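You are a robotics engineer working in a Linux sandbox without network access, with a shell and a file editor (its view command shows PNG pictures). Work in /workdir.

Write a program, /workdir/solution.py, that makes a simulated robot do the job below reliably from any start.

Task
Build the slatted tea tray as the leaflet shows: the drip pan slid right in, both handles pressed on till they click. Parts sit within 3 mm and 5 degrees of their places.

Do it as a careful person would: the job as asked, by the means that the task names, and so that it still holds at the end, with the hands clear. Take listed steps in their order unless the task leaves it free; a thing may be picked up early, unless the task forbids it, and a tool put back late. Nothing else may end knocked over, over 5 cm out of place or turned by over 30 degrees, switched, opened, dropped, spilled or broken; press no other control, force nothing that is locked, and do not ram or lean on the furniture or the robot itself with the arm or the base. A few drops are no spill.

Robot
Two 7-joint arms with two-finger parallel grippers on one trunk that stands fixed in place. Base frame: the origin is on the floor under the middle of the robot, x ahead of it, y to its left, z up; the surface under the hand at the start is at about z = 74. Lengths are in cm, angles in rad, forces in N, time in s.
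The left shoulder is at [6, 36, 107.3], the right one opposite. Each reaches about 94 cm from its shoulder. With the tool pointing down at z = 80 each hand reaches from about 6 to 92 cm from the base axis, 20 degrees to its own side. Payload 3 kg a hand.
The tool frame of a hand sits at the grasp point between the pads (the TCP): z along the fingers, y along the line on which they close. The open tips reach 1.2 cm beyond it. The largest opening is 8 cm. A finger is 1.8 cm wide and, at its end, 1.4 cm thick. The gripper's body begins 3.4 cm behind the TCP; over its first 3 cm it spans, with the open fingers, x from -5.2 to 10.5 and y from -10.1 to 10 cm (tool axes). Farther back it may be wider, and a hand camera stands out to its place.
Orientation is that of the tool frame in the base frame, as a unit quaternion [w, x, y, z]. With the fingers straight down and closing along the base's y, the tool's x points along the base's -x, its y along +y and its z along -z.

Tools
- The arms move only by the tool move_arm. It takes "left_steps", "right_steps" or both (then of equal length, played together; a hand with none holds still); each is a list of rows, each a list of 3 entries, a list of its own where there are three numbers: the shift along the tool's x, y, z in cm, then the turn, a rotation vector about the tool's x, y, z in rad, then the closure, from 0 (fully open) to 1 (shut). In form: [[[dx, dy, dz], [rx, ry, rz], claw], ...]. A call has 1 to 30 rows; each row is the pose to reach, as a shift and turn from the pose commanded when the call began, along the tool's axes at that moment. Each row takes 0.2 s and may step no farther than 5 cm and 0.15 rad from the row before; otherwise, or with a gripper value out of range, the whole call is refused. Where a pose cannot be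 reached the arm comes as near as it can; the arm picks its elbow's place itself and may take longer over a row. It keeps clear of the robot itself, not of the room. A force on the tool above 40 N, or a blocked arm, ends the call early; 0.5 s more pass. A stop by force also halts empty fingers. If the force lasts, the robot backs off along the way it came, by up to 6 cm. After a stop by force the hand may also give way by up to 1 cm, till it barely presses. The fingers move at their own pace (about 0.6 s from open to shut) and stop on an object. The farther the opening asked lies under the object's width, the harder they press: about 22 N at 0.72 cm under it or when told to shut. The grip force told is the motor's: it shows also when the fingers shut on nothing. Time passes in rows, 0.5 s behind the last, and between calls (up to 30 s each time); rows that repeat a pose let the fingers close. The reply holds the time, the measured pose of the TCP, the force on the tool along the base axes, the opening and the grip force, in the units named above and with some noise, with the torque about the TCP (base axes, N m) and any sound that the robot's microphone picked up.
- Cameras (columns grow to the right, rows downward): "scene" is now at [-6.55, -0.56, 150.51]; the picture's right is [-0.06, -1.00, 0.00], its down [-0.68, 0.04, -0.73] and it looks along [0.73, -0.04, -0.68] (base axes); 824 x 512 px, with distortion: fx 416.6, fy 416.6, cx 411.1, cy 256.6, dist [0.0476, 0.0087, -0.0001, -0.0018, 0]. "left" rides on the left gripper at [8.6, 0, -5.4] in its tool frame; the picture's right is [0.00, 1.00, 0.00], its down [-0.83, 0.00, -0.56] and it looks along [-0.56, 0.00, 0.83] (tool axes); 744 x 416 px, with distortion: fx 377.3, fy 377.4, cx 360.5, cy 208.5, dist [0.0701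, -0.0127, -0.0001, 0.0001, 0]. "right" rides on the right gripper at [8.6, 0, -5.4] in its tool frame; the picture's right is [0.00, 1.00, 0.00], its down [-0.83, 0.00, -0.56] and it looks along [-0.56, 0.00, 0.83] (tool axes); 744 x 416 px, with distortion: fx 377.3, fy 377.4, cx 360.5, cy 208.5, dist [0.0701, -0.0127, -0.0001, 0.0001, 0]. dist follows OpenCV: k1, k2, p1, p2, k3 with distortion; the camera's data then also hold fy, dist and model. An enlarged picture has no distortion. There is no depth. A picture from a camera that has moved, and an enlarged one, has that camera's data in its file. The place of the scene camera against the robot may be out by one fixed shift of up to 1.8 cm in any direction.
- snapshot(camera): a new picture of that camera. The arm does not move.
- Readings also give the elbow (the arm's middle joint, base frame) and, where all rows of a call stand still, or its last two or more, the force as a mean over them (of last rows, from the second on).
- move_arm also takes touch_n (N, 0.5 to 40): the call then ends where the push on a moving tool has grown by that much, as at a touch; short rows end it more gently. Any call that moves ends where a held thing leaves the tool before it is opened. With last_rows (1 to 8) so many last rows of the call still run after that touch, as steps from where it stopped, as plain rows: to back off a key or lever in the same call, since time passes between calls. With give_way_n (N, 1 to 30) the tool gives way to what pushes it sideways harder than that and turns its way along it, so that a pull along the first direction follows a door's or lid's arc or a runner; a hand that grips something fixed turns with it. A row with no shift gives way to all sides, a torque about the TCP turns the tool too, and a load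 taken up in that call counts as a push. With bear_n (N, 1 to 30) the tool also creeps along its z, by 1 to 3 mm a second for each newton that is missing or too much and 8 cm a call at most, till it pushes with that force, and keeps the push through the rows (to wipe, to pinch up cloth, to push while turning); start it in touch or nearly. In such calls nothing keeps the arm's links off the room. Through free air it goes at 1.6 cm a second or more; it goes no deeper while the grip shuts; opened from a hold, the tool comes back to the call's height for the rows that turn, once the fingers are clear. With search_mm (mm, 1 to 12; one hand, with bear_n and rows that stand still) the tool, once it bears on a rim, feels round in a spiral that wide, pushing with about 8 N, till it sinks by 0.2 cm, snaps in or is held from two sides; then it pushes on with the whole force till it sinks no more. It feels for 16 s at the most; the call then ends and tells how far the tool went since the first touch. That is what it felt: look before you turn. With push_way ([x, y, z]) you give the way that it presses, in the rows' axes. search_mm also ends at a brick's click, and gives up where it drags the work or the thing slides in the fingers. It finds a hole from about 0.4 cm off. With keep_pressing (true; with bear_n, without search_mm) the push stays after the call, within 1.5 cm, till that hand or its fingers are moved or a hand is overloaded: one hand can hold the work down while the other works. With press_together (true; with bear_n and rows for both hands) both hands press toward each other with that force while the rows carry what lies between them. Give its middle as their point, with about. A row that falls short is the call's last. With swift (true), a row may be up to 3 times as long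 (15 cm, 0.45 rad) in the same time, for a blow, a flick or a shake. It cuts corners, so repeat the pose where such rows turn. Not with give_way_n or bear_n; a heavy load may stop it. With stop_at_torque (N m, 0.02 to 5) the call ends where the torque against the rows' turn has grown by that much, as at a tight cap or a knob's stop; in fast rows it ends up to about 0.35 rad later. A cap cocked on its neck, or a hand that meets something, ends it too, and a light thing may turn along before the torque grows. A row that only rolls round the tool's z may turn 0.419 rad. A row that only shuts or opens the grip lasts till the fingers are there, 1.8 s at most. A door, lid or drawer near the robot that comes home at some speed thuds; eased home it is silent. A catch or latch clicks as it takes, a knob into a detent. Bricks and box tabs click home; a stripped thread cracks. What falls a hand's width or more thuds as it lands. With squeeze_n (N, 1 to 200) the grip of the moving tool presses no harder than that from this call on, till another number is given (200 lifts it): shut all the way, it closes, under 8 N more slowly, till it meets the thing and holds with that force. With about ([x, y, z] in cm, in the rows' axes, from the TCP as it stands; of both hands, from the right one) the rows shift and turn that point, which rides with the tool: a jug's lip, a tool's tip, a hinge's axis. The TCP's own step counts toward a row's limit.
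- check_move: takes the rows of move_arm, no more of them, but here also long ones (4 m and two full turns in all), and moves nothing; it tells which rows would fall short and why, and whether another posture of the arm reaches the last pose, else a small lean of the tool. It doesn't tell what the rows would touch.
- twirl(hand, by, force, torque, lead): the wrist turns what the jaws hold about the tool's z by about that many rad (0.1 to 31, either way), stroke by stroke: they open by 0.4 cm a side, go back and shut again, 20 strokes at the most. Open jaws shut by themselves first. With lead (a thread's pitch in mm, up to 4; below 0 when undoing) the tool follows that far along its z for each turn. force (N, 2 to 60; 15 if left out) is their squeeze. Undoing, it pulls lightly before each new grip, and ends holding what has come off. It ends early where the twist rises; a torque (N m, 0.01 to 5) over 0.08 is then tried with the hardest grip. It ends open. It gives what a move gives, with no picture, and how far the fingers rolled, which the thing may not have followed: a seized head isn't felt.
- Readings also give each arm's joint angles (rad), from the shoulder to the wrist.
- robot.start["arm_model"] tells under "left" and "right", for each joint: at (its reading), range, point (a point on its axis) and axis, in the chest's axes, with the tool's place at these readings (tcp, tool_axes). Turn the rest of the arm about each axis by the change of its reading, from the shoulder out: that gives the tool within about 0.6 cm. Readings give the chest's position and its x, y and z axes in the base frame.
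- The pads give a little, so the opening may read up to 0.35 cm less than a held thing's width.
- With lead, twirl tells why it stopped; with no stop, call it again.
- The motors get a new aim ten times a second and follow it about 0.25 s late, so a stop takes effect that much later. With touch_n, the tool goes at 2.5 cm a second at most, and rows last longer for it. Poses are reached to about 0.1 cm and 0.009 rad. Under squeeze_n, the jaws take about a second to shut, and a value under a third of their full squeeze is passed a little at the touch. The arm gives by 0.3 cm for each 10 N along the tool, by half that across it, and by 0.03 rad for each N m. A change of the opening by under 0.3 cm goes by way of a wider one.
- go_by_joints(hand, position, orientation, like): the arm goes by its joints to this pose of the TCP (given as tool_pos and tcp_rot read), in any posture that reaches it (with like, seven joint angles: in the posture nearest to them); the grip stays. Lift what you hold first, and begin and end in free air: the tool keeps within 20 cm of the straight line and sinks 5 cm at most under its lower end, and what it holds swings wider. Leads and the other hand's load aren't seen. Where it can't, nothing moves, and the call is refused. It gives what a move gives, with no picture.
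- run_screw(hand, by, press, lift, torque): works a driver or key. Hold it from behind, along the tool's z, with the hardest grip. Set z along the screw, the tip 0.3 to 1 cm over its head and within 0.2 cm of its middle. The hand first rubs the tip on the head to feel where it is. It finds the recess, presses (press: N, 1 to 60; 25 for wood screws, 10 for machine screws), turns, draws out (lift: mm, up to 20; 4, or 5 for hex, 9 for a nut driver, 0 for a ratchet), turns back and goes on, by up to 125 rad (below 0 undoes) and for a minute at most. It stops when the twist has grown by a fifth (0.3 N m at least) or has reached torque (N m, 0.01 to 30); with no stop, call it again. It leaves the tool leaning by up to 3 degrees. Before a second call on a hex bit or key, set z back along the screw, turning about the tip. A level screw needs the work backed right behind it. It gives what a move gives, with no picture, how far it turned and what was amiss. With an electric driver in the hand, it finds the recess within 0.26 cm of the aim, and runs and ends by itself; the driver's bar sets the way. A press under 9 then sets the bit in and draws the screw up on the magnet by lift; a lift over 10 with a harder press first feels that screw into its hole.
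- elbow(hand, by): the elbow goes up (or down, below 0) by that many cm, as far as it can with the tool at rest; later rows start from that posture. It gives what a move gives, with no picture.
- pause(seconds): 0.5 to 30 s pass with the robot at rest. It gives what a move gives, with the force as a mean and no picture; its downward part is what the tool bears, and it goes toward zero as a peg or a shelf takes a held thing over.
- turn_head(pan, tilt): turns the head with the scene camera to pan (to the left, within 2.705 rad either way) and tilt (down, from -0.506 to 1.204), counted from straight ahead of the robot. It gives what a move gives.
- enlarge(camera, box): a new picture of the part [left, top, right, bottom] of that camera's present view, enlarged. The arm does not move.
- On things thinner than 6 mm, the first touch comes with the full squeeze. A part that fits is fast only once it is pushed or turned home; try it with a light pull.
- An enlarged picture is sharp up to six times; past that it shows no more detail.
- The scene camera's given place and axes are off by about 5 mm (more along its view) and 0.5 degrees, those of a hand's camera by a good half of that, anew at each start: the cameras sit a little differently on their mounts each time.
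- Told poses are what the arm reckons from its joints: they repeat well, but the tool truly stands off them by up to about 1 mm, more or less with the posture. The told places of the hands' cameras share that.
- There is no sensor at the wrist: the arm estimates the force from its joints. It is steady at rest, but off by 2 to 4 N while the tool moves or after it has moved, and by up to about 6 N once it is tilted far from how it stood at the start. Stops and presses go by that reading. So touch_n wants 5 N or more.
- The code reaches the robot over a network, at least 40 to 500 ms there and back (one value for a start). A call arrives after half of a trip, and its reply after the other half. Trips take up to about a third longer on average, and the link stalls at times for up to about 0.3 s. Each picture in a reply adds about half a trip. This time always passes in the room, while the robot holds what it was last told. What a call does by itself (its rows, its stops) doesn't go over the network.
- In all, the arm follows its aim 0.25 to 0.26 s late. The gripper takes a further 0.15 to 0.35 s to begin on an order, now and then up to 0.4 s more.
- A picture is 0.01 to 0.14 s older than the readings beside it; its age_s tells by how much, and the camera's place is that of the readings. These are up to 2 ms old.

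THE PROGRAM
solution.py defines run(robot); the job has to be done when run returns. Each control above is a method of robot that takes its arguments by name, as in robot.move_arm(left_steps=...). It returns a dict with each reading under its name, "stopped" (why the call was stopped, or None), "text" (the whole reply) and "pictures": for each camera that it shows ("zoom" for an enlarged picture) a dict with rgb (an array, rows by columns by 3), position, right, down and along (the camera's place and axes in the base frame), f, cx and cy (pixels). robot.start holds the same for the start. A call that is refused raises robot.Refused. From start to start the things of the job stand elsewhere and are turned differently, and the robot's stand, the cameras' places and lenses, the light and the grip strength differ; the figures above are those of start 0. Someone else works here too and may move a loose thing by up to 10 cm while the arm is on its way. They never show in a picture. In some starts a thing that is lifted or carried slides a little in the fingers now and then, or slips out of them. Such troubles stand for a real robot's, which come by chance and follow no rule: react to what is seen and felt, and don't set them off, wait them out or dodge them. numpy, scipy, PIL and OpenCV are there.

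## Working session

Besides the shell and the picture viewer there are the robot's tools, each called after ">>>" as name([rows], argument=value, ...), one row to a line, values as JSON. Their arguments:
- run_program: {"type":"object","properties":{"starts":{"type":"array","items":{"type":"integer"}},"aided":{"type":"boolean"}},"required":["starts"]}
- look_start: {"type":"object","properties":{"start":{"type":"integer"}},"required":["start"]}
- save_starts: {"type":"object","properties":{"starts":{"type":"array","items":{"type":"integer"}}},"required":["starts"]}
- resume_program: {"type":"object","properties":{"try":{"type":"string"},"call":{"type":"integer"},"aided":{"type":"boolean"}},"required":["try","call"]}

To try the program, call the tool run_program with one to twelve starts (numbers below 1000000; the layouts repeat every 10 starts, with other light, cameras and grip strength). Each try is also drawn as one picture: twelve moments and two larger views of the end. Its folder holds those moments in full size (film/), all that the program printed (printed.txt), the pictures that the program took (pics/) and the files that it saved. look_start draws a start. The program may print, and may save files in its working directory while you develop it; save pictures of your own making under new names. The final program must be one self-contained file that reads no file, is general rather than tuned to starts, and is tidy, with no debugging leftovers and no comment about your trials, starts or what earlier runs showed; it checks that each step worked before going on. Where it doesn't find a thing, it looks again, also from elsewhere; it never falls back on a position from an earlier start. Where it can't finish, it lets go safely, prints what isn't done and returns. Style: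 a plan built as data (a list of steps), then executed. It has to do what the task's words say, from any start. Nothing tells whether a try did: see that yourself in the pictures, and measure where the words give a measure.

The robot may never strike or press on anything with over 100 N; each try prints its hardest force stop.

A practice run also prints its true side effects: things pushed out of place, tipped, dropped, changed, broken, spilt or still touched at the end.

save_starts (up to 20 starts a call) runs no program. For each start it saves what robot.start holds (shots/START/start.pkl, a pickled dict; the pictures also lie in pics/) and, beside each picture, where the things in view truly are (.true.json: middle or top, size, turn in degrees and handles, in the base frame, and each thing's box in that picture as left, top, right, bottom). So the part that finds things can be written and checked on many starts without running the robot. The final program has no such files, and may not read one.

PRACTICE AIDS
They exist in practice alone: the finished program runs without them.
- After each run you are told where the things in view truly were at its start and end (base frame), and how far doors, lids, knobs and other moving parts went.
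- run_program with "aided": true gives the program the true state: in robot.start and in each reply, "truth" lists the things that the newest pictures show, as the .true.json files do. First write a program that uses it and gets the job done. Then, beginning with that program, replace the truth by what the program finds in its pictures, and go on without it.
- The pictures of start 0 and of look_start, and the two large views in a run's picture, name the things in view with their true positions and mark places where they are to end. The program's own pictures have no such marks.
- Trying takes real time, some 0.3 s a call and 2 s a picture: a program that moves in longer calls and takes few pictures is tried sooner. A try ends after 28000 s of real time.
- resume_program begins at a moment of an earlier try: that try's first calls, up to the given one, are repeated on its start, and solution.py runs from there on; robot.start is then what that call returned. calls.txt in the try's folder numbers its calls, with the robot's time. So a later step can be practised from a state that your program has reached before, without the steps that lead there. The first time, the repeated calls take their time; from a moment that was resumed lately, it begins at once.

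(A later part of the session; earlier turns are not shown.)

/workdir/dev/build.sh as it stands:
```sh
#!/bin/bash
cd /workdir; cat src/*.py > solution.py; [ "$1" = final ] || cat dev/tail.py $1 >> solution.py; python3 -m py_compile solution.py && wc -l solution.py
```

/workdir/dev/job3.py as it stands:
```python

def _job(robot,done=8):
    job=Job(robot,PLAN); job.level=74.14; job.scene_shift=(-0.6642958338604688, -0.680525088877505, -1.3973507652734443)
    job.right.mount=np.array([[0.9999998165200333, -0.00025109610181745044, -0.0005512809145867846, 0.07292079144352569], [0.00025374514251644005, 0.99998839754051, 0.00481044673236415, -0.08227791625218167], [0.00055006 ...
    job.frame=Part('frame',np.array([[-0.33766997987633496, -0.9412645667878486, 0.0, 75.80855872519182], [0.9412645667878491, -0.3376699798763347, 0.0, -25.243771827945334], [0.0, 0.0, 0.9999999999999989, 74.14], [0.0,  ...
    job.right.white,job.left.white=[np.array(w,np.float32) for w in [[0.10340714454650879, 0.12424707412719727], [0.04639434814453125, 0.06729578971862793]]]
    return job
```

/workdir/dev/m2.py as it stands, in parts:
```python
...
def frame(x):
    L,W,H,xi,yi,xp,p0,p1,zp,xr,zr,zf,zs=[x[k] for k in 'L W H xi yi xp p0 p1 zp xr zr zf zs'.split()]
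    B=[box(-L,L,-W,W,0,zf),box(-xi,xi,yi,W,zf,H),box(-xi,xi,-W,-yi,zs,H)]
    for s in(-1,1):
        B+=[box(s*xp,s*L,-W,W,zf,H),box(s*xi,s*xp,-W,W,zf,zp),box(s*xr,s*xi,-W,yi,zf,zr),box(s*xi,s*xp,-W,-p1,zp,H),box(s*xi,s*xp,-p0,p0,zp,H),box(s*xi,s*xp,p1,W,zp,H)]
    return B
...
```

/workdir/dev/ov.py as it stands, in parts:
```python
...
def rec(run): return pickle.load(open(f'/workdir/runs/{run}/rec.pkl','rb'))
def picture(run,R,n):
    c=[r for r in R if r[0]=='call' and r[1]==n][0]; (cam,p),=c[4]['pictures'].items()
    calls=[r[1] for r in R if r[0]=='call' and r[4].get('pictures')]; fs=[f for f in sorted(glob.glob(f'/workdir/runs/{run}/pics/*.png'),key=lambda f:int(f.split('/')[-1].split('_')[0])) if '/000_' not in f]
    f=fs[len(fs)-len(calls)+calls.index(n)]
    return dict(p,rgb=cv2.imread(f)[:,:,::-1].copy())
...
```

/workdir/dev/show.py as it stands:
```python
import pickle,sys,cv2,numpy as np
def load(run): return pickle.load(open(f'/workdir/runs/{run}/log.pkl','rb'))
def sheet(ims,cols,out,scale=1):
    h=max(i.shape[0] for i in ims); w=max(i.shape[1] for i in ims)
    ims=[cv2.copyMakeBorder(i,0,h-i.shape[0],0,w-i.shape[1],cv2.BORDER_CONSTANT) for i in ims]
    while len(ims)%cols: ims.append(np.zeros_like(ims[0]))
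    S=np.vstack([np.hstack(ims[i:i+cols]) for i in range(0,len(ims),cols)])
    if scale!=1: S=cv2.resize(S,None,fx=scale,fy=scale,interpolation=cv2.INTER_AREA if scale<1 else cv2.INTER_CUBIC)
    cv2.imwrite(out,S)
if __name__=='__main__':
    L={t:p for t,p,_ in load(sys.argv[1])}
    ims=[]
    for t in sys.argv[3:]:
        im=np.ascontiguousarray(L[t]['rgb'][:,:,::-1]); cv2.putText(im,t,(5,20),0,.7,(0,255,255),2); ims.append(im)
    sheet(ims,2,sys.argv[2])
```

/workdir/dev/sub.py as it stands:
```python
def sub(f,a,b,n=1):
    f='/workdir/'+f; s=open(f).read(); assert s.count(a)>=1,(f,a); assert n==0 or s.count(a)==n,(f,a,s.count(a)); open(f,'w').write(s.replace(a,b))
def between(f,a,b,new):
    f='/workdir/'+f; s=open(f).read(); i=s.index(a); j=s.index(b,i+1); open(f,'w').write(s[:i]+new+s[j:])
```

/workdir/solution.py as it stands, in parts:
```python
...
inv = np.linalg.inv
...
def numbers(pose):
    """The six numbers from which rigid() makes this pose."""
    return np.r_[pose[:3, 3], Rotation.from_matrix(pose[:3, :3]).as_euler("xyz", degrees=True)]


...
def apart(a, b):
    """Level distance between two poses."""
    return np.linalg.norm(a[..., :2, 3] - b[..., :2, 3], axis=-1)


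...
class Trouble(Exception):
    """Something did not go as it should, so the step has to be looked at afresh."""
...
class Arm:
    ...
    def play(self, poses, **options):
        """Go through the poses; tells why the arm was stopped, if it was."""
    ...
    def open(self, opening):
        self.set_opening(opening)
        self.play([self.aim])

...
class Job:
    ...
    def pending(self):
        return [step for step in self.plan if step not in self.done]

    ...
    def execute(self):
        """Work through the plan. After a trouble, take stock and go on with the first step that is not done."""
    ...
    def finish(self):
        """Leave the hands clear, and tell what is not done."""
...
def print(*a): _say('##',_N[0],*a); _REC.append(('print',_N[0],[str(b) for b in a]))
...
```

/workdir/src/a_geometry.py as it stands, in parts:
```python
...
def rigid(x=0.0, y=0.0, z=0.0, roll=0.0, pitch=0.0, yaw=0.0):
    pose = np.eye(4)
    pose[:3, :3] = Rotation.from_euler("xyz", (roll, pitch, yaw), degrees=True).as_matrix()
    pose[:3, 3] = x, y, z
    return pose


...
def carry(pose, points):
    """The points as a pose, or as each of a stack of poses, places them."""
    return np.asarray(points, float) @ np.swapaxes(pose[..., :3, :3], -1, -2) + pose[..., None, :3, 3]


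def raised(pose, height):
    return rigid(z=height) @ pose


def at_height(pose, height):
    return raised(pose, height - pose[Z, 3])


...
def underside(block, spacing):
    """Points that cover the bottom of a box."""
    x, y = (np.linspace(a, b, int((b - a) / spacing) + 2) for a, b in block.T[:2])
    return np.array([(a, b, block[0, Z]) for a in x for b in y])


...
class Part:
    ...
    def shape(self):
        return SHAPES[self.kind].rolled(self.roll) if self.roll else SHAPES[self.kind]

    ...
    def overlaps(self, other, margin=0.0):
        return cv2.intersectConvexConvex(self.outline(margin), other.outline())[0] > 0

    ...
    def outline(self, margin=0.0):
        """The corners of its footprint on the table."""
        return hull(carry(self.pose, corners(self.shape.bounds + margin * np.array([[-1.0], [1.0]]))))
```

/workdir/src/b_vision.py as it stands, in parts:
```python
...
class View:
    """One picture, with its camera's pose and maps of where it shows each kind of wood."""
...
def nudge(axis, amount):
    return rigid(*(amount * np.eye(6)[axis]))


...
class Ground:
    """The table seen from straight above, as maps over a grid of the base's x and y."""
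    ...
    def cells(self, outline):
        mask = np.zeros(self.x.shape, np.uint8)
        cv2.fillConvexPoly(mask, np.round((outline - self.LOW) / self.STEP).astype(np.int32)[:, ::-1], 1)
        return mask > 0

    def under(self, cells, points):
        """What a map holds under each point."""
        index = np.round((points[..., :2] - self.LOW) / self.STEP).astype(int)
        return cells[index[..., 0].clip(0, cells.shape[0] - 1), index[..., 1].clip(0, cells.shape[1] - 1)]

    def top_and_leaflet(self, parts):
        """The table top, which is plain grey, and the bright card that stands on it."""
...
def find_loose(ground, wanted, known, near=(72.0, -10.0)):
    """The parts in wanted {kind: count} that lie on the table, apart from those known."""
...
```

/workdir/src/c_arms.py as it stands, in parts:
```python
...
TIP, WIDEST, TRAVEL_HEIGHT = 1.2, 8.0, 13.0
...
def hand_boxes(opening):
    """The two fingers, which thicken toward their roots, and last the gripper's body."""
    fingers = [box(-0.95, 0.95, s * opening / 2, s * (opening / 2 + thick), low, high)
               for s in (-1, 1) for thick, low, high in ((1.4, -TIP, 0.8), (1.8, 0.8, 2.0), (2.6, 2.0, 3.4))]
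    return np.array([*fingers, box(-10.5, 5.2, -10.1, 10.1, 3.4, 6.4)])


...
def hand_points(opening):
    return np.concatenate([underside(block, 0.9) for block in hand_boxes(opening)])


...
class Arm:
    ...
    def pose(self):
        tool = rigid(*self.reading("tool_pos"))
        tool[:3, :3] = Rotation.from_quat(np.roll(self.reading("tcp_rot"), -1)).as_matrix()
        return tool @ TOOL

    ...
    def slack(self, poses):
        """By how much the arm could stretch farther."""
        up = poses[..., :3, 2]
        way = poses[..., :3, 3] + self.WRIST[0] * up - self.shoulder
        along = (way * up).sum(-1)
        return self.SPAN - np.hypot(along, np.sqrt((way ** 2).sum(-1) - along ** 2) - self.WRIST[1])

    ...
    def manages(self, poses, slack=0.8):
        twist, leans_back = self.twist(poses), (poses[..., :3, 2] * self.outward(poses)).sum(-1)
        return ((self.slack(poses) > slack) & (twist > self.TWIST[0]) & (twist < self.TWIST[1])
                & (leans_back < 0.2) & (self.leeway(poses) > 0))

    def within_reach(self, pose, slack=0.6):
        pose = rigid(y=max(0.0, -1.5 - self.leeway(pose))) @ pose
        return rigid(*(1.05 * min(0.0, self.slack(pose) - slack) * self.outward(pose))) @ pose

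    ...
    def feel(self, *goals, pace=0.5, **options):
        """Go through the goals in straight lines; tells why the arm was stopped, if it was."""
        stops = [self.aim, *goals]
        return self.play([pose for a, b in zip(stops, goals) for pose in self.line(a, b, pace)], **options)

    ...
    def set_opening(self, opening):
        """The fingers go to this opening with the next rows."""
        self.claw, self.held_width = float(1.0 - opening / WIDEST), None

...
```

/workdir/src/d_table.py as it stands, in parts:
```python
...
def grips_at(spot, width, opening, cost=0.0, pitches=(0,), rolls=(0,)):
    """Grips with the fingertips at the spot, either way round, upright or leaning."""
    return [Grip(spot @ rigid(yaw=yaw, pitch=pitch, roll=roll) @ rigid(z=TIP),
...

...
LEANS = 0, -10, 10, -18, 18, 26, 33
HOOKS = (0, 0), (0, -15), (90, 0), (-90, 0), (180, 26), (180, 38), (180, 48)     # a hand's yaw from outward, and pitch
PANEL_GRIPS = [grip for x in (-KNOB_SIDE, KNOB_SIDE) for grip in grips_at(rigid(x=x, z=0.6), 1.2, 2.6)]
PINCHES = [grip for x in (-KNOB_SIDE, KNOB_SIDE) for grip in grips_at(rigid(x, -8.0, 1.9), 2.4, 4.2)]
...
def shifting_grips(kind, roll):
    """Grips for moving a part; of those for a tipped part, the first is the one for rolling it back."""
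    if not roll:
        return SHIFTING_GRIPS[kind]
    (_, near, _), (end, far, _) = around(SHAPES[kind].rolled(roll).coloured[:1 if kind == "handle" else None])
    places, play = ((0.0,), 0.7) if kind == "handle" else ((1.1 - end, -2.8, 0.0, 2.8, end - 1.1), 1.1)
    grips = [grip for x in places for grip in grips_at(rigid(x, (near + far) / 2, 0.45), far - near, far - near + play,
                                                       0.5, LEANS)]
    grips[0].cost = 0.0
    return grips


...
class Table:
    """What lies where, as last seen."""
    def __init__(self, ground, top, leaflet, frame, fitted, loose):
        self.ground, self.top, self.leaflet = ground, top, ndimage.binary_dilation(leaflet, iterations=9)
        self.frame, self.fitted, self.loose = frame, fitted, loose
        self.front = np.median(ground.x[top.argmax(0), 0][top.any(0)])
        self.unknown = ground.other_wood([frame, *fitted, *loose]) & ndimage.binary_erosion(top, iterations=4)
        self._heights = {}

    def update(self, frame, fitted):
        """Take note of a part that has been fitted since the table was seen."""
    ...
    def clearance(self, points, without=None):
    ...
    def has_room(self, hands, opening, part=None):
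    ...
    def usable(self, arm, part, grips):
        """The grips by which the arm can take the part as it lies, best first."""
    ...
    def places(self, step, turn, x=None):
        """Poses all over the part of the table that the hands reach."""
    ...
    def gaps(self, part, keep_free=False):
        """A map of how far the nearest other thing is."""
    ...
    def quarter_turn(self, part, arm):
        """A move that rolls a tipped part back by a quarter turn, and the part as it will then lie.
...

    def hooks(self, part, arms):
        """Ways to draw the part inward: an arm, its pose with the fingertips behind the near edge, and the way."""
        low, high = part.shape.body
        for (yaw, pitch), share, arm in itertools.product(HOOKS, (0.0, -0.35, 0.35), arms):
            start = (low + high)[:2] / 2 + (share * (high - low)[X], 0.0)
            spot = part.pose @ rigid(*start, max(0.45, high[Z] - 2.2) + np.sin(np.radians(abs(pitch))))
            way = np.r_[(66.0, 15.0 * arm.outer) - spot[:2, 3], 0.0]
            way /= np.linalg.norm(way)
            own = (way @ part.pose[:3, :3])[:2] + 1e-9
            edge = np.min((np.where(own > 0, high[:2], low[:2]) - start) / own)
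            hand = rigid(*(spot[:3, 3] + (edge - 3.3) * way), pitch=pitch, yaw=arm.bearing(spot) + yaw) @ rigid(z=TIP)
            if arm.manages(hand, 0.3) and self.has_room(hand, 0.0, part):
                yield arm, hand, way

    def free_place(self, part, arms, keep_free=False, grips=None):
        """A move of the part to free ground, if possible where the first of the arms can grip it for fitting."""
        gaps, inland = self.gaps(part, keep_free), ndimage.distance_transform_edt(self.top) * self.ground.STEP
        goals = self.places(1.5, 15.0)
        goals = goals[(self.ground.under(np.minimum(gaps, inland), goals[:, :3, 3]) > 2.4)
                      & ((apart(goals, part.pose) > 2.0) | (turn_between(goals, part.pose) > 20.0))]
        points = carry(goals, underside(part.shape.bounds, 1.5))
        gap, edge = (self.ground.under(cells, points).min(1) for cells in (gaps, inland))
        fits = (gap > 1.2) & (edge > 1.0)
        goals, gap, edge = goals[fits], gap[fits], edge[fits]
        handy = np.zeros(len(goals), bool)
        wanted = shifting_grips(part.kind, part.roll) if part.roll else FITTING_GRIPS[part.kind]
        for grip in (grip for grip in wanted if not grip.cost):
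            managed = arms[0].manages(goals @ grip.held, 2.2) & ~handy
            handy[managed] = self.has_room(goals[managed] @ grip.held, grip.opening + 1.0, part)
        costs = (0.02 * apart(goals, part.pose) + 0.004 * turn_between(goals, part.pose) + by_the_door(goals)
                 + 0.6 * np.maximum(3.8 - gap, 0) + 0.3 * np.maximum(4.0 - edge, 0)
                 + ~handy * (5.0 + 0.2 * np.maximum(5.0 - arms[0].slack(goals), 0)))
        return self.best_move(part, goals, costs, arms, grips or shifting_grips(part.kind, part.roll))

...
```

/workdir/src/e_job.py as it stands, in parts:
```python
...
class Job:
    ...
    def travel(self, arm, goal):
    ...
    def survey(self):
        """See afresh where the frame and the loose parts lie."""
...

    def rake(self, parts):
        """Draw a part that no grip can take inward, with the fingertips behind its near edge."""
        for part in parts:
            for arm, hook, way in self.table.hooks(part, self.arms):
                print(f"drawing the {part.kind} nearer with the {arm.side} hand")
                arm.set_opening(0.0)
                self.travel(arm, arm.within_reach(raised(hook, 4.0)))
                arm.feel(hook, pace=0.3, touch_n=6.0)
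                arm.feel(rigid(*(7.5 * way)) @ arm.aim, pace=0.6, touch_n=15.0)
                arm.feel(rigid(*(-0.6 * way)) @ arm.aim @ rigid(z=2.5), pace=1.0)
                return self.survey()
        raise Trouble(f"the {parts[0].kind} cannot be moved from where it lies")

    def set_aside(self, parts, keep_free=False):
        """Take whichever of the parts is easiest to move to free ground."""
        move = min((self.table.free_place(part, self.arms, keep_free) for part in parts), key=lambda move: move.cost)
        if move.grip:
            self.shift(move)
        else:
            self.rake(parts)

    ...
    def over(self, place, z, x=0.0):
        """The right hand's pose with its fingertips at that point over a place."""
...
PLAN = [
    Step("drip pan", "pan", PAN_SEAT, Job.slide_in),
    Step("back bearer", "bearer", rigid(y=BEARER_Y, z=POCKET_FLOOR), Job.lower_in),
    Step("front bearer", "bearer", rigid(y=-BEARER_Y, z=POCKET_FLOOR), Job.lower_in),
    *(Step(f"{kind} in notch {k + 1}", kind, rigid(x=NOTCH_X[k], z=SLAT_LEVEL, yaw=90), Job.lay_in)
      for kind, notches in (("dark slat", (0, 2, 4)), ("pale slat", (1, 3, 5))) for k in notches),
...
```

```bash
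cd /workdir && cat > dev/x_drop2.py <<'EOF'
import random as _rd, sys
_cv=Job.convey; _dropped=collections.Counter(); _rng=_rd.Random(_SEED)
def _cv2(s,arm,part,grip,goal):
    step=s.pending[0]
    if sys._getframe(1).f_code.co_name=='bring' and _dropped[step.name]<_TIMES:
        _dropped[step.name]+=1; play=arm.play
        def cut(poses,**o):
            del arm.play; rng=_rng
            near=[k for k,p in enumerate(poses) if apart(p,s.frame.pose)<rng.choice([9,12,16,16])] or [len(poses)//2]
            k=rng.choice(near if rng.random()<_NEAR and part.kind!='pan' else range(3,len(poses))); arm.play(poses[:k+1]); print('DROP',part.kind,numbers(inv(s.frame.pose)@arm.pose)[[0,1,2,5]].round(0)); arm.open(4.0)
            raise Trouble('the part slipped out of the fingers')
        arm.play=cut
    return _cv(s,arm,part,grip,goal)
Job.convey=_cv2
def _run(robot):
    job=_job(robot,_DONE)
    try: job.execute()
    finally: job.finish()
EOF
cat > dev/mkdrop.sh <<'EOF'
#!/bin/bash
# usage: mkdrop.sh jobfile done seed times near
cd /workdir; (cat $1; echo "_DONE,_SEED,_TIMES,_NEAR=$2,$3,$4,$5"; cat dev/x_drop2.py) > dev/x_tmp.py; dev/build.sh dev/x_tmp.py
EOF
chmod +x dev/mkdrop.sh; head -7 dev/x_sweep.py > dev/job3.py; dev/mkdrop.sh dev/job3.py 9 1 1 0.6; tail -22 solution.py | cut -c1-120 | head -8
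```

```text
1934 solution.py
    job.frame=Part('frame',np.array([[-0.33766997987633496, -0.9412645667878486, 0.0, 75.80855872519182], [0.94126456678
    job.right.white,job.left.white=[np.array(w,np.float32) for w in [[0.10340714454650879, 0.12424707412719727], [0.0463
    return job
_DONE,_SEED,_TIMES,_NEAR=9,1,1,0.6
import random as _rd, sys
_cv=Job.convey; _dropped=collections.Counter(); _rng=_rd.Random(_SEED)
def _cv2(s,arm,part,grip,goal):
    step=s.pending[0]
```

>>> resume_program(try="029_start3", call=941)

```text
start 3: the program ran to its end; ended at 3168 s after 521 calls; force stops 0; side effects: none; picture: runs/031_start3/film.png
truly, at the start (base frame, cm): tea tray frame middle [81.0, -14.0, 77.1], turned -81.0 degrees; drip pan middle [82.8, -40.6, 75.3], turned -93.0 degrees; notched bearer middle [60.6, -24.2, 74.9], turned 116.0 degrees; notched bearer middle [68.9, -24.0, 74.9], turned 91.0 degrees; dark slat middle [84.3, 1.1, 74.8], turned -95.0 degrees; pale slat middle [60.2, 1.6, 74.8], turned -47.0 degrees; dark slat middle [82.4, 9.2, 74.8], turned 67.0 degrees; pale slat middle [64.4, 9.9, 74.8], turned -96.0 degrees; dark slat middle [80.3, 20.5, 74.8], turned -153.0 degrees; pale slat middle [63.4, 17.7, 74.8], turned -127.0 degrees; tray handle middle [64.8, -6.4, 75.5], turned -93.0 degrees; tray handle middle [60.5, -12.4, 75.5], turned -83.0 degrees; needle case middle [58.0, 40.5, 72.9], turned -85.0 degrees; wax tin middle [66.0, 41.5, 73.0], turned -90.0 degrees
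truly, at the end (base frame, cm): tea tray frame middle [75.8, -25.2, 77.1], turned 110.0 degrees; drip pan middle [78.0, -24.5, 75.8], turned 110.0 degrees; notched bearer middle [79.8, -23.8, 77.5], turned 110.0 degrees; notched bearer middle [71.9, -26.7, 77.5], turned 110.0 degrees; dark slat middle [74.4, -21.2, 78.5], turned -70.0 degrees; pale slat middle [77.4, -29.1, 78.5], turned -70.0 degrees; dark slat middle [76.4, -26.5, 78.5], turned 110.0 degrees; pale slat middle [75.4, -23.9, 78.5], turned -70.0 degrees; dark slat middle [78.3, -31.8, 78.5], turned -70.0 degrees; pale slat middle [73.4, -18.7, 78.5], turned -70.0 degrees; tray handle middle [70.5, -5.5, 74.8], turned 105.0 degrees; tray handle middle [79.2, -34.5, 80.8], turned -70.0 degrees
truly, parts that move: kit box inner wall turns from 90 (shut) to 0 (open) degrees: -0 at the start, -0 to -0 on the way, -0 at the end
e left hand
172 drawing the handle nearer with the left hand
180 right handle: no handle could be brought within reach
181 drawing the handle nearer with the left hand
189 drawing the handle nearer with the left hand
197 drawing the handle nearer with the left hand
205 drawing the handle nearer with the left hand
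213 drawing the handle nearer with the left hand
221 drawing the handle nearer with the left hand
229 drawing the handle nearer with the left hand
237 drawing the handle nearer with the left hand
245 right handle: no handle could be brought within reach
246 drawing the handle nearer with the left hand
254 drawing the handle nearer with the left hand
262 drawing the handle nearer with the left hand
270 drawing the handle nearer with the left hand
278 drawing the handle nearer with the left hand
286 drawing the handle nearer with the left hand
294 drawing the handle nearer with the left hand
302 drawing the handle nearer with the left hand
310 right handle: no handle could be brought within reach
311 drawing the handle nearer with the left hand
319 drawing the handle nearer with the left hand
327 drawing the handle nearer with the left hand
335 drawing the handle nearer with the left hand
343 drawing the handle nearer with the left hand
351 drawing the handle nearer with the left hand
359 drawing the handle nearer with the left hand
367 drawing the handle nearer with the left hand
375 right handle: no handle could be brought within reach
376 drawing the handle nearer with the left hand
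384 drawing the handle nearer with the left hand
392 drawing the handle nearer with the left hand
400 drawing the handle nearer with the left hand
408 drawing the handle nearer with the left hand
416 drawing the handle nearer with the left hand
424 drawing the handle nearer with the left hand
432 drawing the handle nearer with the left hand
440 right handle: no handle could be brought within reach
441 drawing the handle nearer with the left hand
452 right handle: the handle is no longer where it was
457 drawing the handle nearer with the left hand
465 drawing the handle nearer with the left hand
473 drawing the handle nearer with the left hand
481 drawing the handle nearer with the left hand
489 drawing the handle nearer with the left hand
497 drawing the handle nearer with the left hand
505 drawing the handle nearer with the left hand
513 drawing the handle nearer with the left hand
521 right handle: no handle could be brought within reach
521 Not done: right handle
```

```bash
cd /workdir && grep -n "survey\|^##\|sides" runs/031_start3/log.txt | grep -v "moving: \(held\|now\|peck\)" | cut -c1-200 | head -50
```

```text
11:   survey real 14 cpu 2 frame [ 75.75 -25.12 109.75] handle[65,-6,177] handle[60,-12,7]
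16:   sides {'handle': 1.85, 90: 0.7, 180: 1.15}
21:## 17 DROP handle [  15.    9.    7. -103.]
23:## 18 left handle: the part slipped out of the fingers
29:   survey real 38 cpu 4 frame [ 75.76 -25.13 109.73] handle[65,-6,177] handle[62,-14,8]
34:   sides {'handle': 1.83, 90: 0.69, 180: 1.15}
46:35 r move 1 {'bear_n': 20.0, 'search_mm': 4.0} [ 79.07 -34.49  82.3   -0.15  -0.21  20.28] w 1.33 F [-1.8, -0.5, 0.9] t 1904.0 stopped in row 1 (right hand): it sank and bears again, or is held fro
53:## 39 moving: left handle [ 0.09 -0.01  0.08  0.   -0.06  0.08] 0.89
57:   sides {'handle': 1.8, 90: 1.04, 180: 1.43}
62:## 45 DROP handle [ 10.   0.  13. -90.]
64:## 46 right handle: the part slipped out of the fingers
70:   survey real 118 cpu 10 frame [ 75.79 -25.13 109.87] handle90[70,-9,22]
71:## 51 drawing the handle nearer with the left hand
80:   survey real 145 cpu 14 frame [ 75.8  -25.13 109.86] handle90[70,-6,16]
81:## 59 drawing the handle nearer with the left hand
90:   survey real 169 cpu 17 frame [ 75.8  -25.13 109.85] handle90[70,-6,16]
91:## 67 drawing the handle nearer with the left hand
100:   survey real 194 cpu 20 frame [ 75.79 -25.15 109.84] handle90[70,-6,16]
101:## 75 drawing the handle nearer with the left hand
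110:   survey real 214 cpu 24 frame [ 75.79 -25.14 109.83] handle90[70,-6,16]
111:## 83 drawing the handle nearer with the left hand
120:   survey real 238 cpu 27 frame [ 75.79 -25.13 109.86] handle90[70,-6,16]
121:## 91 drawing the handle nearer with the left hand
130:   survey real 259 cpu 30 frame [ 75.79 -25.14 109.85] handle90[70,-6,16]
131:## 99 drawing the handle nearer with the left hand
140:   survey real 292 cpu 34 frame [ 75.8  -25.14 109.83] handle90[70,-6,15]
141:## 107 drawing the handle nearer with the left hand
150:   survey real 320 cpu 37 frame [ 75.79 -25.13 109.85] handle90[70,-6,15]
151:## 115 right handle: no handle could be brought within reach
153:   survey real 325 cpu 38 frame [ 75.79 -25.14 109.85] handle90[70,-6,16]
154:## 116 drawing the handle nearer with the left hand
163:   survey real 355 cpu 42 frame [ 75.79 -25.14 109.86] handle90[70,-6,16]
164:## 124 drawing the handle nearer with the left hand
173:   survey real 378 cpu 45 frame [ 75.79 -25.14 109.84] handle90[70,-6,15]
174:## 132 drawing the handle nearer with the left hand
183:   survey real 400 cpu 48 frame [ 75.79 -25.14 109.87] handle90[70,-6,15]
184:## 140 drawing the handle nearer with the left hand
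193:   survey real 427 cpu 51 frame [ 75.79 -25.13 109.85] handle90[70,-6,15]
194:## 148 drawing the handle nearer with the left hand
203:   survey real 450 cpu 54 frame [ 75.79 -25.13 109.83] handle90[70,-6,15]
204:## 156 drawing the handle nearer with the left hand
213:   survey real 472 cpu 57 frame [ 75.79 -25.13 109.87] handle90[70,-6,15]
214:## 164 drawing the handle nearer with the left hand
223:   survey real 498 cpu 60 frame [ 75.79 -25.14 109.85] handle90[70,-6,15]
224:## 172 drawing the handle nearer with the left hand
233:   survey real 523 cpu 63 frame [ 75.8  -25.14 109.84] handle90[70,-6,15]
234:## 180 right handle: no handle could be brought within reach
236:   survey real 529 cpu 65 frame [ 75.8  -25.14 109.86] handle90[70,-6,16]
237:## 181 drawing the handle nearer with the left hand
246:   survey real 556 cpu 68 frame [ 75.8  -25.14 109.86] handle90[70,-6,16]
```

View /workdir/runs/031_start3/film.png

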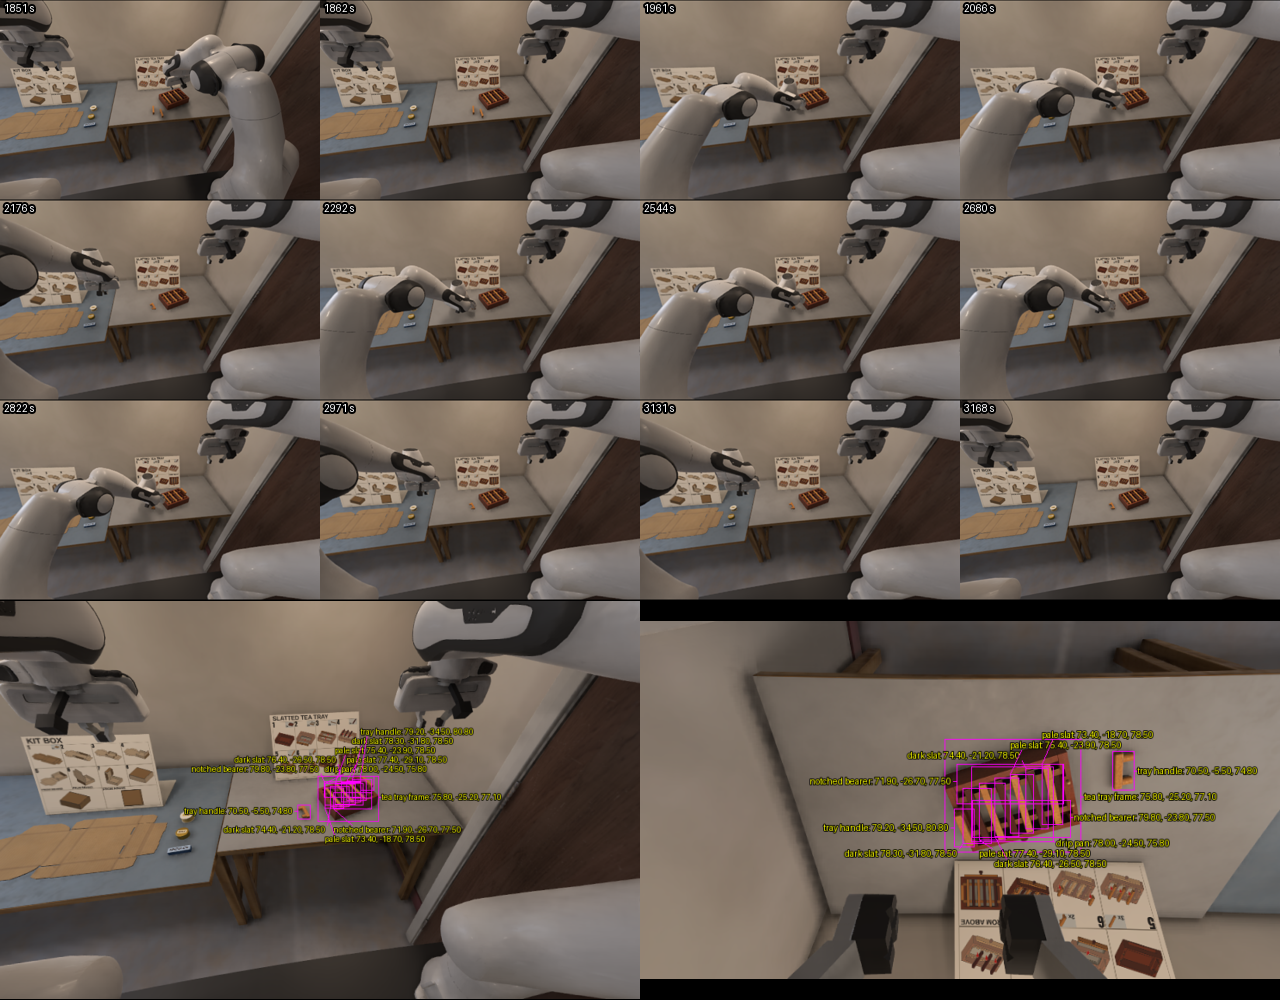

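```bash
cd /workdir && cat dev/t_turn.py | head -40; cat > dev/t_h90.py <<'EOF'
import sys; sys.path.insert(0,'dev')
from ov import *
run='031_start3'; R=rec(run)
st=[r for r in R if r[0]=='state' and r[1]<=51][-1]; n=st[1]; s=st[2]
p=picture(run,R,n); g=Ground(View(p,shift=s['shift']),s['level'])
frame=Part('frame',s['frame']); fitted=[Part(x.kind,frame.pose@x.seat) for x in PLAN[:10]]
loose=find_loose(g,collections.Counter({'handle':1}),[frame,*fitted]); print([(q.roll,numbers(q.pose)) for q in loose])
top,leaf=g.top_and_leaflet([frame,*loose]); T=Table(g,top,leaf,frame,fitted,loose)
class L: readings={'chest position':[0,0,107.3],'right_tool_pos':[50,-30,100],'left_tool_pos':[50,30,100],'right_tcp_rot':[0,0,1,0],'left_tcp_rot':[0,0,1,0]}
arms=[Arm(L,'right',None),Arm(L,'left',None)]
part=loose[0]; G=shifting_grips('handle',90)
for gr in G[:3]: print(numbers(gr.held),gr.width,gr.opening,gr.cost,arms[0].manages(part.pose@gr.taking),T.clearance(carry(part.pose@gr.taking,hand_points(gr.opening)),part))
print(len(T.usable(arms[0],part,G)), T.front)
m,after=T.quarter_turn(part,arms[0]); print(m.cost,m.grip and numbers(m.goal))
m=T.free_place(part,arms); print(m.cost,m.grip and numbers(m.goal))
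print(part.shape.bounds, part.shape.coloured[0])
EOF
python3 dev/t_h90.py
```

```text
import sys,time; sys.path.insert(0,'dev')
from t_survey import true_parts,load,sheet
import glob,pickle
for f in sorted(glob.glob('src/*.py')): exec(open(f).read())
np.set_printoptions(precision=1,suppress=True,linewidth=200)
class R: Refused=KeyError
for k in map(int,sys.argv[1:] or range(10)):
    L={t:p for t,p,_ in load(f'004_start{k}')};tr=true_parts(L['truth']);r=R();r.start=pickle.load(open(f'shots/{k}/start.pkl','rb'))
    j=Job(r,PLAN);v=View(L['table']);g=Ground(v,74.)
    f=max([either_way(v,Part('frame',p),2.) for p in guess_frame(g)],key=lambda f:f[1].score)[0];v.pose=rigid(*(tr[0].pose-f.pose)[:3,3])@v.told
    t0=time.time();print(len(find_loose(g,collections.Counter(s.kind for s in PLAN),[tr[0]])),round(time.time()-t0,1))
    top,leaf=g.top_and_leaflet(tr);T=Table(g,top,leaf,tr[0],[],tr[1:]);print(k,T.front,g.y[top].min())
    for p in tr:
        h=next(T.hooks(p,j.arms),None); s=(h[0].side,numbers(h[1]),h[2]) if h else None
        if ROLLS[p.kind]:
            p.roll=90;t0=time.time();m,af=T.quarter_turn(p,j.right);p.roll=0
            print(' ',p.kind,numbers(p.pose)[[0,1,5]],*((round(m.cost,1),numbers(af.pose)[[0,1,5]],[q.kind for q in T.loose if q is not p and af.overlaps(q,.6)],numbers(m.grip.held)[[0,4,5]],numbers(m.goal@m.grip.held)) if m.grip else ['none']),round(time.time()-t0,1),'hook',s and s[1][[0,1,4]])
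        else: print(' ',p.kind,s)
[(90, array([69.76, -8.95, 74.14,  0.  ,  0.  , 21.81]))]
[ 0.   -0.9   1.65  0.    0.    0.  ] 1.1999999999999997 1.8999999999999997 0.0 True -1.1499999999999773
[ -0.21  -0.9    1.63   0.   -10.     0.  ] 1.1999999999999997 1.8999999999999997 1.0 True -1.5888108034181414
[ 0.21 -0.9   1.63  0.   10.    0.  ] 1.1999999999999997 1.8999999999999997 1.0 True -1.5170156623739217
0 54.5
inf None
inf None
[[-3.8 -1.5  0. ]
 [ 3.8  1.5  1.4]] [[-3.8 -1.5  0. ]
 [ 3.8 -0.3  1.4]]
```

```bash
cd /workdir && python3 - <<'EOF'
import sys; sys.path.insert(0,'dev')
from sub import sub, between
f='src/d_table.py'
sub(f,'''HOOKS = (0, 0), (0, -15), (90, 0), (-90, 0), (180, 26), (180, 38), (180, 48)     # a hand's yaw from outward, and pitch
''','''STROKE = 7.5            # how far the fingertips go in a push
''')
sub(f,'''    grips = [grip for x in places for grip in grips_at(rigid(x, (near + far) / 2, 0.45), far - near, far - near + play,
                                                       0.5, LEANS)]
''','''    grips = [grip for x in places for tips, cost, pitches, rolls in ((0.45, 0.5, LEANS, (0,)),
                                                                     (0.45, 1.5, (0, -18, 26), (-12, 12)),
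                                                                     (0.85, 3.0, (0, -18, 26), (0, -12, 12)))
             for grip in grips_at(rigid(x, (near + far) / 2, tips), far - near, far - near + play, cost, pitches, rolls)]
''')
between(f,'    def hooks(self, part, arms):','    def free_place(','''    def pushes(self, part, arms, dice):
        """Ways to push the part toward open ground within reach, each with its cost.

        A way is an arm and the poses from which and to which its shut fingers go: behind the part, or behind the
        near wall of a hollow one. A handle on its back is pushed by its posts, so that it falls over.
        """
        low, high = part.shape.body
        tips = 2.2 if (part.kind, part.roll) == ("handle", 180) else max(0.5, high[Z] - 2.2)
        fixed = self.leaflet | self.ground.cells(self.frame.outline(-0.3)) & (part is not self.frame)
        for (axis, other), sign in itertools.product(((X, Y), (Y, X)), (1, -1)):
            way = sign * part.pose[:3, axis]
            poses = np.array([rigid(*(share * STROKE * way)) @ part.pose for share in (0.3, 0.6, 0.9)])
            swept = carry(poses, underside(part.shape.body, 1.0))
            if self.ground.under(self.inland, carry(poses[-1], [(low + high) / 2])) < 4.0:
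                continue
            cost = (20.0 * self.ground.under(fixed, swept).mean()
                    + 0.5 * max(0.0, 5.0 - self.ground.under(self.gaps(part), swept[-1]).min())
                    + 0.5 * max(0.0, 6.0 - max(arm.slack(poses[-1]) for arm in arms)))
            spot, size = (low + high) / 2, high - low
            spot[axis] += sign * (size[axis] / 2 - 3.3 if part.kind in ("frame", "pan") else -size[axis] / 2 - 2.0)
            for aside, yaw, pitch, arm in itertools.product((0.0, -1.0, 1.0), range(0, 360, 45), (0, -15, 26, 38, 48), arms):
                place = part.pose @ nudge(other, aside * max(0.33 * size[other], 0.9))
                start = place @ rigid(*spot[:2], tips + np.sin(np.radians(abs(pitch))), 0.0, pitch, yaw) @ rigid(z=TIP)
                hands = np.array([rigid(*(share * STROKE * way)) @ start for share in (0.0, 0.5, 1.0)])
                if arm.manages(hands, 0.3).all() and self.has_room(hands, 0.0, part).all():
                    yield cost + 0.3 * abs(aside) + abs(pitch) / 40 + dice.uniform(0.0, 1.0), (arm, hands[0], hands[-1])

''')
sub(f,'''        gaps, inland = self.gaps(part, keep_free), ndimage.distance_transform_edt(self.top) * self.ground.STEP
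        goals = self.places(1.5, 15.0)
        goals = goals[(self.ground.under(np.minimum(gaps, inland), goals[:, :3, 3]) > 2.4)''','''        gaps, goals = self.gaps(part, keep_free), self.places(1.5, 15.0)
        goals = goals[(self.ground.under(np.minimum(gaps, self.inland), goals[:, :3, 3]) > 2.4)''')
sub(f,'for cells in (gaps, inland))','for cells in (gaps, self.inland))')
sub(f,'''        self._heights = {}

    def update''','''        self.inland = ndimage.distance_transform_edt(top) * ground.STEP
        self._heights = {}

    def update''')
f='src/e_job.py'
between(f,'    def rake(self, parts):','    def set_aside(','''    def push(self, parts):
        """Push one of the parts, which no grip can take as they lie, with the fingertips."""
        ways = [way for part in parts for way in self.table.pushes(part, self.arms, self.dice)]
        if not ways:
            raise Trouble(f"the {parts[0].kind} cannot be moved from where it lies")
        _, (arm, start, end) = min(ways, key=lambda way: way[0])
        print(f"pushing the {parts[0].kind} with the {arm.side} hand")
        arm.set_opening(0.0)
        self.travel(arm, arm.within_reach(raised(start, 4.0)))
        arm.feel(start, pace=0.3, touch_n=6.0)
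        arm.feel(at_height(end, arm.aim[Z, 3]), pace=0.6, touch_n=15.0)
        arm.feel(rigid(*(0.08 * (start - end)[:3, 3])) @ arm.aim @ rigid(z=2.5), pace=1.0)
        self.survey()

''')
sub(f,'self.rake(','self.push(',0)
EOF
grep -n "self.push(" src/e_job.py
cat >> dev/t_h90.py <<'EOF'
import time
dice=np.random.default_rng(0)
t0=time.time(); W=sorted(T.pushes(part,arms,dice),key=lambda w:w[0]); print(len(W),time.time()-t0)
for c,(a,s,e) in W[:5]: print(round(c,2),a.side,numbers(s),numbers(e)[:2])
# tipped parts all round the frame
for kind,roll in (('handle',90),('handle',180),('pale slat',90),('bearer',90),('pale slat',0),('handle',0)):
  for x,y,yaw in ((0,10.2,0),(0,-12.0,0),(12.9,0,90),(-12.9,0,90),(14,3,40),(4,13,70)):
    q=Part(kind,frame.pose@rigid(x,y,yaw=yaw),roll)
    if 'slat' in kind or kind=='bearer':
        if yaw in (40,70): q=Part(kind,q.pose@rigid(x=5),roll)
        else: q=Part(kind,frame.pose@rigid(x-np.sign(x)*1.2,y-np.sign(y)*1.2,yaw=yaw),roll)
    T=Table(g,top,leaf,frame,fitted,[q]); t0=time.time(); m=T.free_place(q,arms); t1=time.time()
    W=sorted(T.pushes(q,arms,dice),key=lambda w:w[0])
    print(kind,roll,(x,y,yaw),numbers(q.pose)[:2],'grip',m.grip and round(m.grip.cost,1),round(t1-t0,1),'pushes',len(W),W and (round(W[0][0],1),W[0][1][0].side,numbers(inv(frame.pose)@W[0][1][1])[[0,1,2,4]],numbers(inv(frame.pose)@W[0][1][2])[:2]),round(time.time()-t1,1))
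EOF
python3 dev/t_h90.py
```

```text
279:            self.push(parts)
295:                self.push([part for part in parts if part.roll == 180])
313:                self.push([self.table.frame])
612:            self.push([stray])
[(90, array([69.76, -8.95, 74.14,  0.  ,  0.  , 21.81]))]
[ 0.   -0.9   1.65  0.    0.    0.  ] 1.1999999999999997 1.8999999999999997 0.0 True -1.1499999999999773
[ -0.21  -0.9    1.63   0.   -10.     0.  ] 1.1999999999999997 1.8999999999999997 1.0 True -1.5888108034181414
[ 0.21 -0.9   1.63  0.   10.    0.  ] 1.1999999999999997 1.8999999999999997 1.0 True -1.5170156623739217
2 54.5
6.8 [ 57.98  -4.17  75.71 -78.     0.    80.  ]
3.940614523633592 [67.   -4.   74.14  0.    0.   15.  ]
[[-3.8 -1.5  0. ]
 [ 3.8  1.5  1.4]] [[-3.8 -1.5  0. ]
 [ 3.8 -0.3  1.4]]
96 0.4046449661254883
0.47 right [ 75.15  -6.8   75.84   0.     0.   -68.19] [68.18 -9.58]
0.71 left [ 75.03  -6.51  76.06   0.   -15.   -68.19] [68.07 -9.29]
0.82 left [ 70.95 -11.91  76.06   0.   -15.   -68.19] [68.16 -4.95]
0.98 left [ 75.4   -7.43  76.06   0.   -15.   -68.19] [ 68.44 -10.21]
1.02 right [ 70.87 -11.71  76.16   0.    26.   111.81] [68.08 -4.75]
handle 90 (0, 10.2, 0) [ 66.2 -28.6] grip None 0.3 pushes 4 (np.float64(2.9), 'right', array([ -5.8 ,  10.51,   1.92, -15.  ]), array([ 1.7 , 10.51])) 0.4
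handle 90 (0, -12.0, 0) [ 87.07 -21.05] grip None 0.4 pushes 0 [] 0.3
handle 90 (12.9, 0, 90) [ 71.4 -13. ] grip None 0.5 pushes 18 (np.float64(3.5), 'right', array([13.43, -5.8 ,  2.02, 26.  ]), array([13.43,  1.7 ])) 0.3
handle 90 (-12.9, 0, 90) [ 80.17 -37.26] grip None 0.3 pushes 0 [] 0.3
handle 90 (14, 3, 40) [ 68.21 -12.98] grip 3.9 0.3 pushes 34 (np.float64(3.6), 'left', array([ 13.91,   7.49,   1.92, -15.  ]), array([18.73,  1.75])) 0.3
handle 90 (4, 13, 70) [ 62.2  -25.79] grip 1.0 0.5 pushes 52 (np.float64(1.9), 'right', array([ 7.47, 12.3 ,  2.02, 26.  ]), array([ 0.42, 14.86])) 0.3
handle 180 (0, 10.2, 0) [ 66.2 -28.6] grip None 0.3 pushes 14 (np.float64(2.2), 'right', array([ 5.8, 10.2,  3.4,  0. ]), array([-1.7, 10.2])) 0.2
handle 180 (0, -12.0, 0) [ 87.07 -21.05] grip None 0.3 pushes 0 [] 0.2
handle 180 (12.9, 0, 90) [ 71.4 -13. ] grip None 0.3 pushes 45 (np.float64(2.3), 'right', array([13.8, -5.8,  3.4,  0. ]), array([13.8,  1.7])) 0.3
handle 180 (-12.9, 0, 90) [ 80.17 -37.26] grip None 0.5 pushes 1 (np.float64(6.2), 'right', array([-13.43,   5.8 ,   3.72,  26.  ]), array([-13.43,  -1.7 ])) 0.3
handle 180 (14, 3, 40) [ 68.21 -12.98] grip 3.9 0.3 pushes 101 (np.float64(2.8), 'left', array([12.26,  5.07,  3.4 ,  0.  ]), array([17.09, -0.68])) 0.3
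handle 180 (4, 13, 70) [ 62.2  -25.79] grip 1.0 0.3 pushes 126 (np.float64(1.1), 'right', array([ 6.54, 12.08,  3.4 ,  0.  ]), array([-0.51, 14.64])) 0.2
pale slat 90 (0, 10.2, 0) [ 67.32 -28.19] grip None 0.3 pushes 2 (np.float64(3.5), 'right', array([ -8.7 ,  10.21,   1.92, -15.  ]), array([-1.2 , 10.21])) 0.4
pale slat 90 (0, -12.0, 0) [ 85.94 -21.46] grip None 0.4 pushes 0 [] 0.3
pale slat 90 (12.9, 0, 90) [ 71.81 -14.13] grip None 0.3 pushes 4 (np.float64(4.1), 'right', array([13.13, -8.7 ,  2.02, 26.  ]), array([13.13, -1.2 ])) 0.4
pale slat 90 (-12.9, 0, 90) [ 79.77 -36.13] grip None 0.3 pushes 0 [] 0.4
pale slat 90 (14, 3, 40) [ 63.88 -10.48] grip 0.5 0.5 pushes 169 (np.float64(3.0), 'right', array([19.42, 11.2 ,  1.7 ,  0.  ]), array([24.24,  5.46])) 0.2
pale slat 90 (4, 13, 70) [ 57.2  -25.78] grip 0.5 0.4 pushes 75 (np.float64(4.9), 'right', array([ 8.69, 25.87,  1.7 ,  0.  ]), array([ 6.12, 18.83])) 0.1
bearer 90 (0, 10.2, 0) [ 67.32 -28.19] grip None 0.3 pushes 5 (np.float64(3.7), 'right', array([-11.69,  10.21,   1.92, -15.  ]), array([-4.19, 10.21])) 0.3
bearer 90 (0, -12.0, 0) [ 85.94 -21.46] grip None 0.3 pushes 0 [] 0.3
bearer 90 (12.9, 0, 90) [ 71.81 -14.13] grip None 0.4 pushes 9 (np.float64(5.0), 'left', array([12.97, 12.06,  2.02, 26.  ]), array([12.97,  4.56])) 0.4
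bearer 90 (-12.9, 0, 90) [ 79.77 -36.13] grip None 0.4 pushes 0 [] 0.3
bearer 90 (14, 3, 40) [ 63.88 -10.48] grip 0.5 0.3 pushes 177 (np.float64(2.9), 'left', array([20.88, 12.53,  1.7 ,  0.  ]), array([25.7 ,  6.78])) 0.2
bearer 90 (4, 13, 70) [ 57.2  -25.78] grip 0.5 0.4 pushes 120 (np.float64(6.8), 'left', array([ 9.71, 28.68,  1.7 ,  0.  ]), array([ 7.14, 21.64])) 0.1
pale slat 0 (0, 10.2, 0) [ 67.32 -28.19] grip None 0.5 pushes 2 (np.float64(3.4), 'right', array([ -8.7 ,  10.21,   1.92, -15.  ]), array([-1.2 , 10.21])) 0.3
pale slat 0 (0, -12.0, 0) [ 85.94 -21.46] grip None 0.4 pushes 0 [] 0.3
pale slat 0 (12.9, 0, 90) [ 71.81 -14.13] grip None 0.5 pushes 4 (np.float64(3.9), 'right', array([13.13, -8.7 ,  2.02, 26.  ]), array([13.13, -1.2 ])) 0.4
pale slat 0 (-12.9, 0, 90) [ 79.77 -36.13] grip None 0.5 pushes 0 [] 0.3
pale slat 0 (14, 3, 40) [ 63.88 -10.48] grip 0.2 0.5 pushes 173 (np.float64(2.9), 'left', array([19.51, 11.09,  1.7 ,  0.  ]), array([24.34,  5.34])) 0.3
pale slat 0 (4, 13, 70) [ 57.2  -25.78] grip -0.2 0.6 pushes 75 (np.float64(4.8), 'right', array([ 8.69, 25.87,  1.7 ,  0.  ]), array([ 6.12, 18.83])) 0.1
handle 0 (0, 10.2, 0) [ 66.2 -28.6] grip None 0.5 pushes 10 (np.float64(2.3), 'right', array([-5.8, 11.1,  2. ,  0. ]), array([ 1.7, 11.1])) 0.3
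handle 0 (0, -12.0, 0) [ 87.07 -21.05] grip None 0.5 pushes 0 [] 0.3
handle 0 (12.9, 0, 90) [ 71.4 -13. ] grip None 0.7 pushes 23 (np.float64(2.7), 'right', array([ 14.11,  -5.8 ,   2.22, -15.  ]), array([14.11,  1.7 ])) 0.4
handle 0 (-12.9, 0, 90) [ 80.17 -37.26] grip None 0.5 pushes 0 [] 0.3
handle 0 (14, 3, 40) [ 68.21 -12.98] grip 0.5 0.7 pushes 54 (np.float64(3.4), 'right', array([12.79,  5.02,  2.32, 26.  ]), array([17.61, -0.72])) 0.4
handle 0 (4, 13, 70) [ 62.2  -25.79] grip 0.0 0.5 pushes 75 (np.float64(1.0), 'right', array([ 6.54, 12.08,  2.  ,  0.  ]), array([-0.51, 14.64])) 0.2
```

```bash
cd /workdir && python3 - <<'EOF'
import sys; sys.path.insert(0,'dev')
from sub import sub, between
f='src/d_table.py'
sub(f,'''        tips = 2.2 if (part.kind, part.roll) == ("handle", 180) else max(0.5, high[Z] - 2.2)
''','''        hollow = part.kind == "pan" or part is self.frame and len(self.fitted) < 2
        tips = {("frame", 0): 3.8, ("handle", 180): 2.2}.get((part.kind, part.roll), 0.5)
''')
sub(f,'''if part.kind in ("frame", "pan") else -size[axis] / 2 - 2.0)''','''if hollow else -size[axis] / 2 - 2.0)''')
sub(f,'''                if arm.manages(hands, 0.3).all() and self.has_room(hands, 0.0, part).all():
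''','''                if (arm.manages(hands, 0.3).all() and self.has_room(hands, 0.0, part).all()
                        and self.clearance(carry(start, underside(hand_boxes(0.0)[-1], 0.9))) > 0):
''')
f='src/e_job.py'
between(f,'    def push(self, parts):','        arm.set_opening(0.0)','''    def push(self, parts):
        """Push one of the parts, which no grip can take as they lie, with the fingertips; or else the frame off it."""
        ways = [way for part in parts for way in self.table.pushes(part, self.arms, self.dice)]
        if not ways and any(part.overlaps(self.frame, 6.0) for part in parts):
            parts, ways = [self.frame], list(self.table.pushes(self.table.frame, self.arms, self.dice))
        if not ways:
            raise Trouble(f"the {parts[0].kind} cannot be moved from where it lies")
        _, (arm, start, end) = min(ways, key=lambda way: way[0])
        print(f"pushing the {parts[0].kind} with the {arm.side} hand")
''')
EOF
cat >> dev/t_h90.py <<'EOF'
for x,y,yaw in ((0,-12,0),(-12.9,0,90)):
    q=Part('handle',frame.pose@rigid(x,y,yaw=yaw),90); T=Table(g,top,leaf,frame,fitted,[q])
    W=sorted(T.pushes(frame,arms,dice),key=lambda w:w[0]); print(len(W),[(round(w[0],1),w[1][0].side,numbers(inv(frame.pose)@w[1][1])[[0,1,2,4]],numbers(inv(frame.pose)@w[1][2])[:2]) for w in W[:3]])
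EOF
python3 dev/t_h90.py | tail -3; dev/mkdrop.sh dev/job3.py 9 1 1 0.6
```

```text
handle 0 (4, 13, 70) [ 62.2  -25.79] grip 0.0 0.4 pushes 48 (np.float64(1.4), 'right', array([  6.41,  12.36,   1.92, -15.  ]), array([-0.64, 14.92])) 0.2
156 [(np.float64(0.7), 'right', array([  7.03, -10.  ,   5.  ,   0.  ]), array([ 7.03, -2.5 ])), (np.float64(0.8), 'right', array([  7.03, -10.  ,   5.  ,   0.  ]), array([ 7.03, -2.5 ])), (np.float64(0.8), 'right', array([  7.03, -10.  ,   5.  ,   0.  ]), array([ 7.03, -2.5 ]))]
156 [(np.float64(2.7), 'right', array([  7.03, -10.  ,   5.  ,   0.  ]), array([ 7.03, -2.5 ])), (np.float64(2.8), 'right', array([  7.03, -10.  ,   5.  ,   0.  ]), array([ 7.03, -2.5 ])), (np.float64(2.8), 'right', array([  7.03, -10.  ,   5.  ,   0.  ]), array([ 7.03, -2.5 ]))]
1954 solution.py
```

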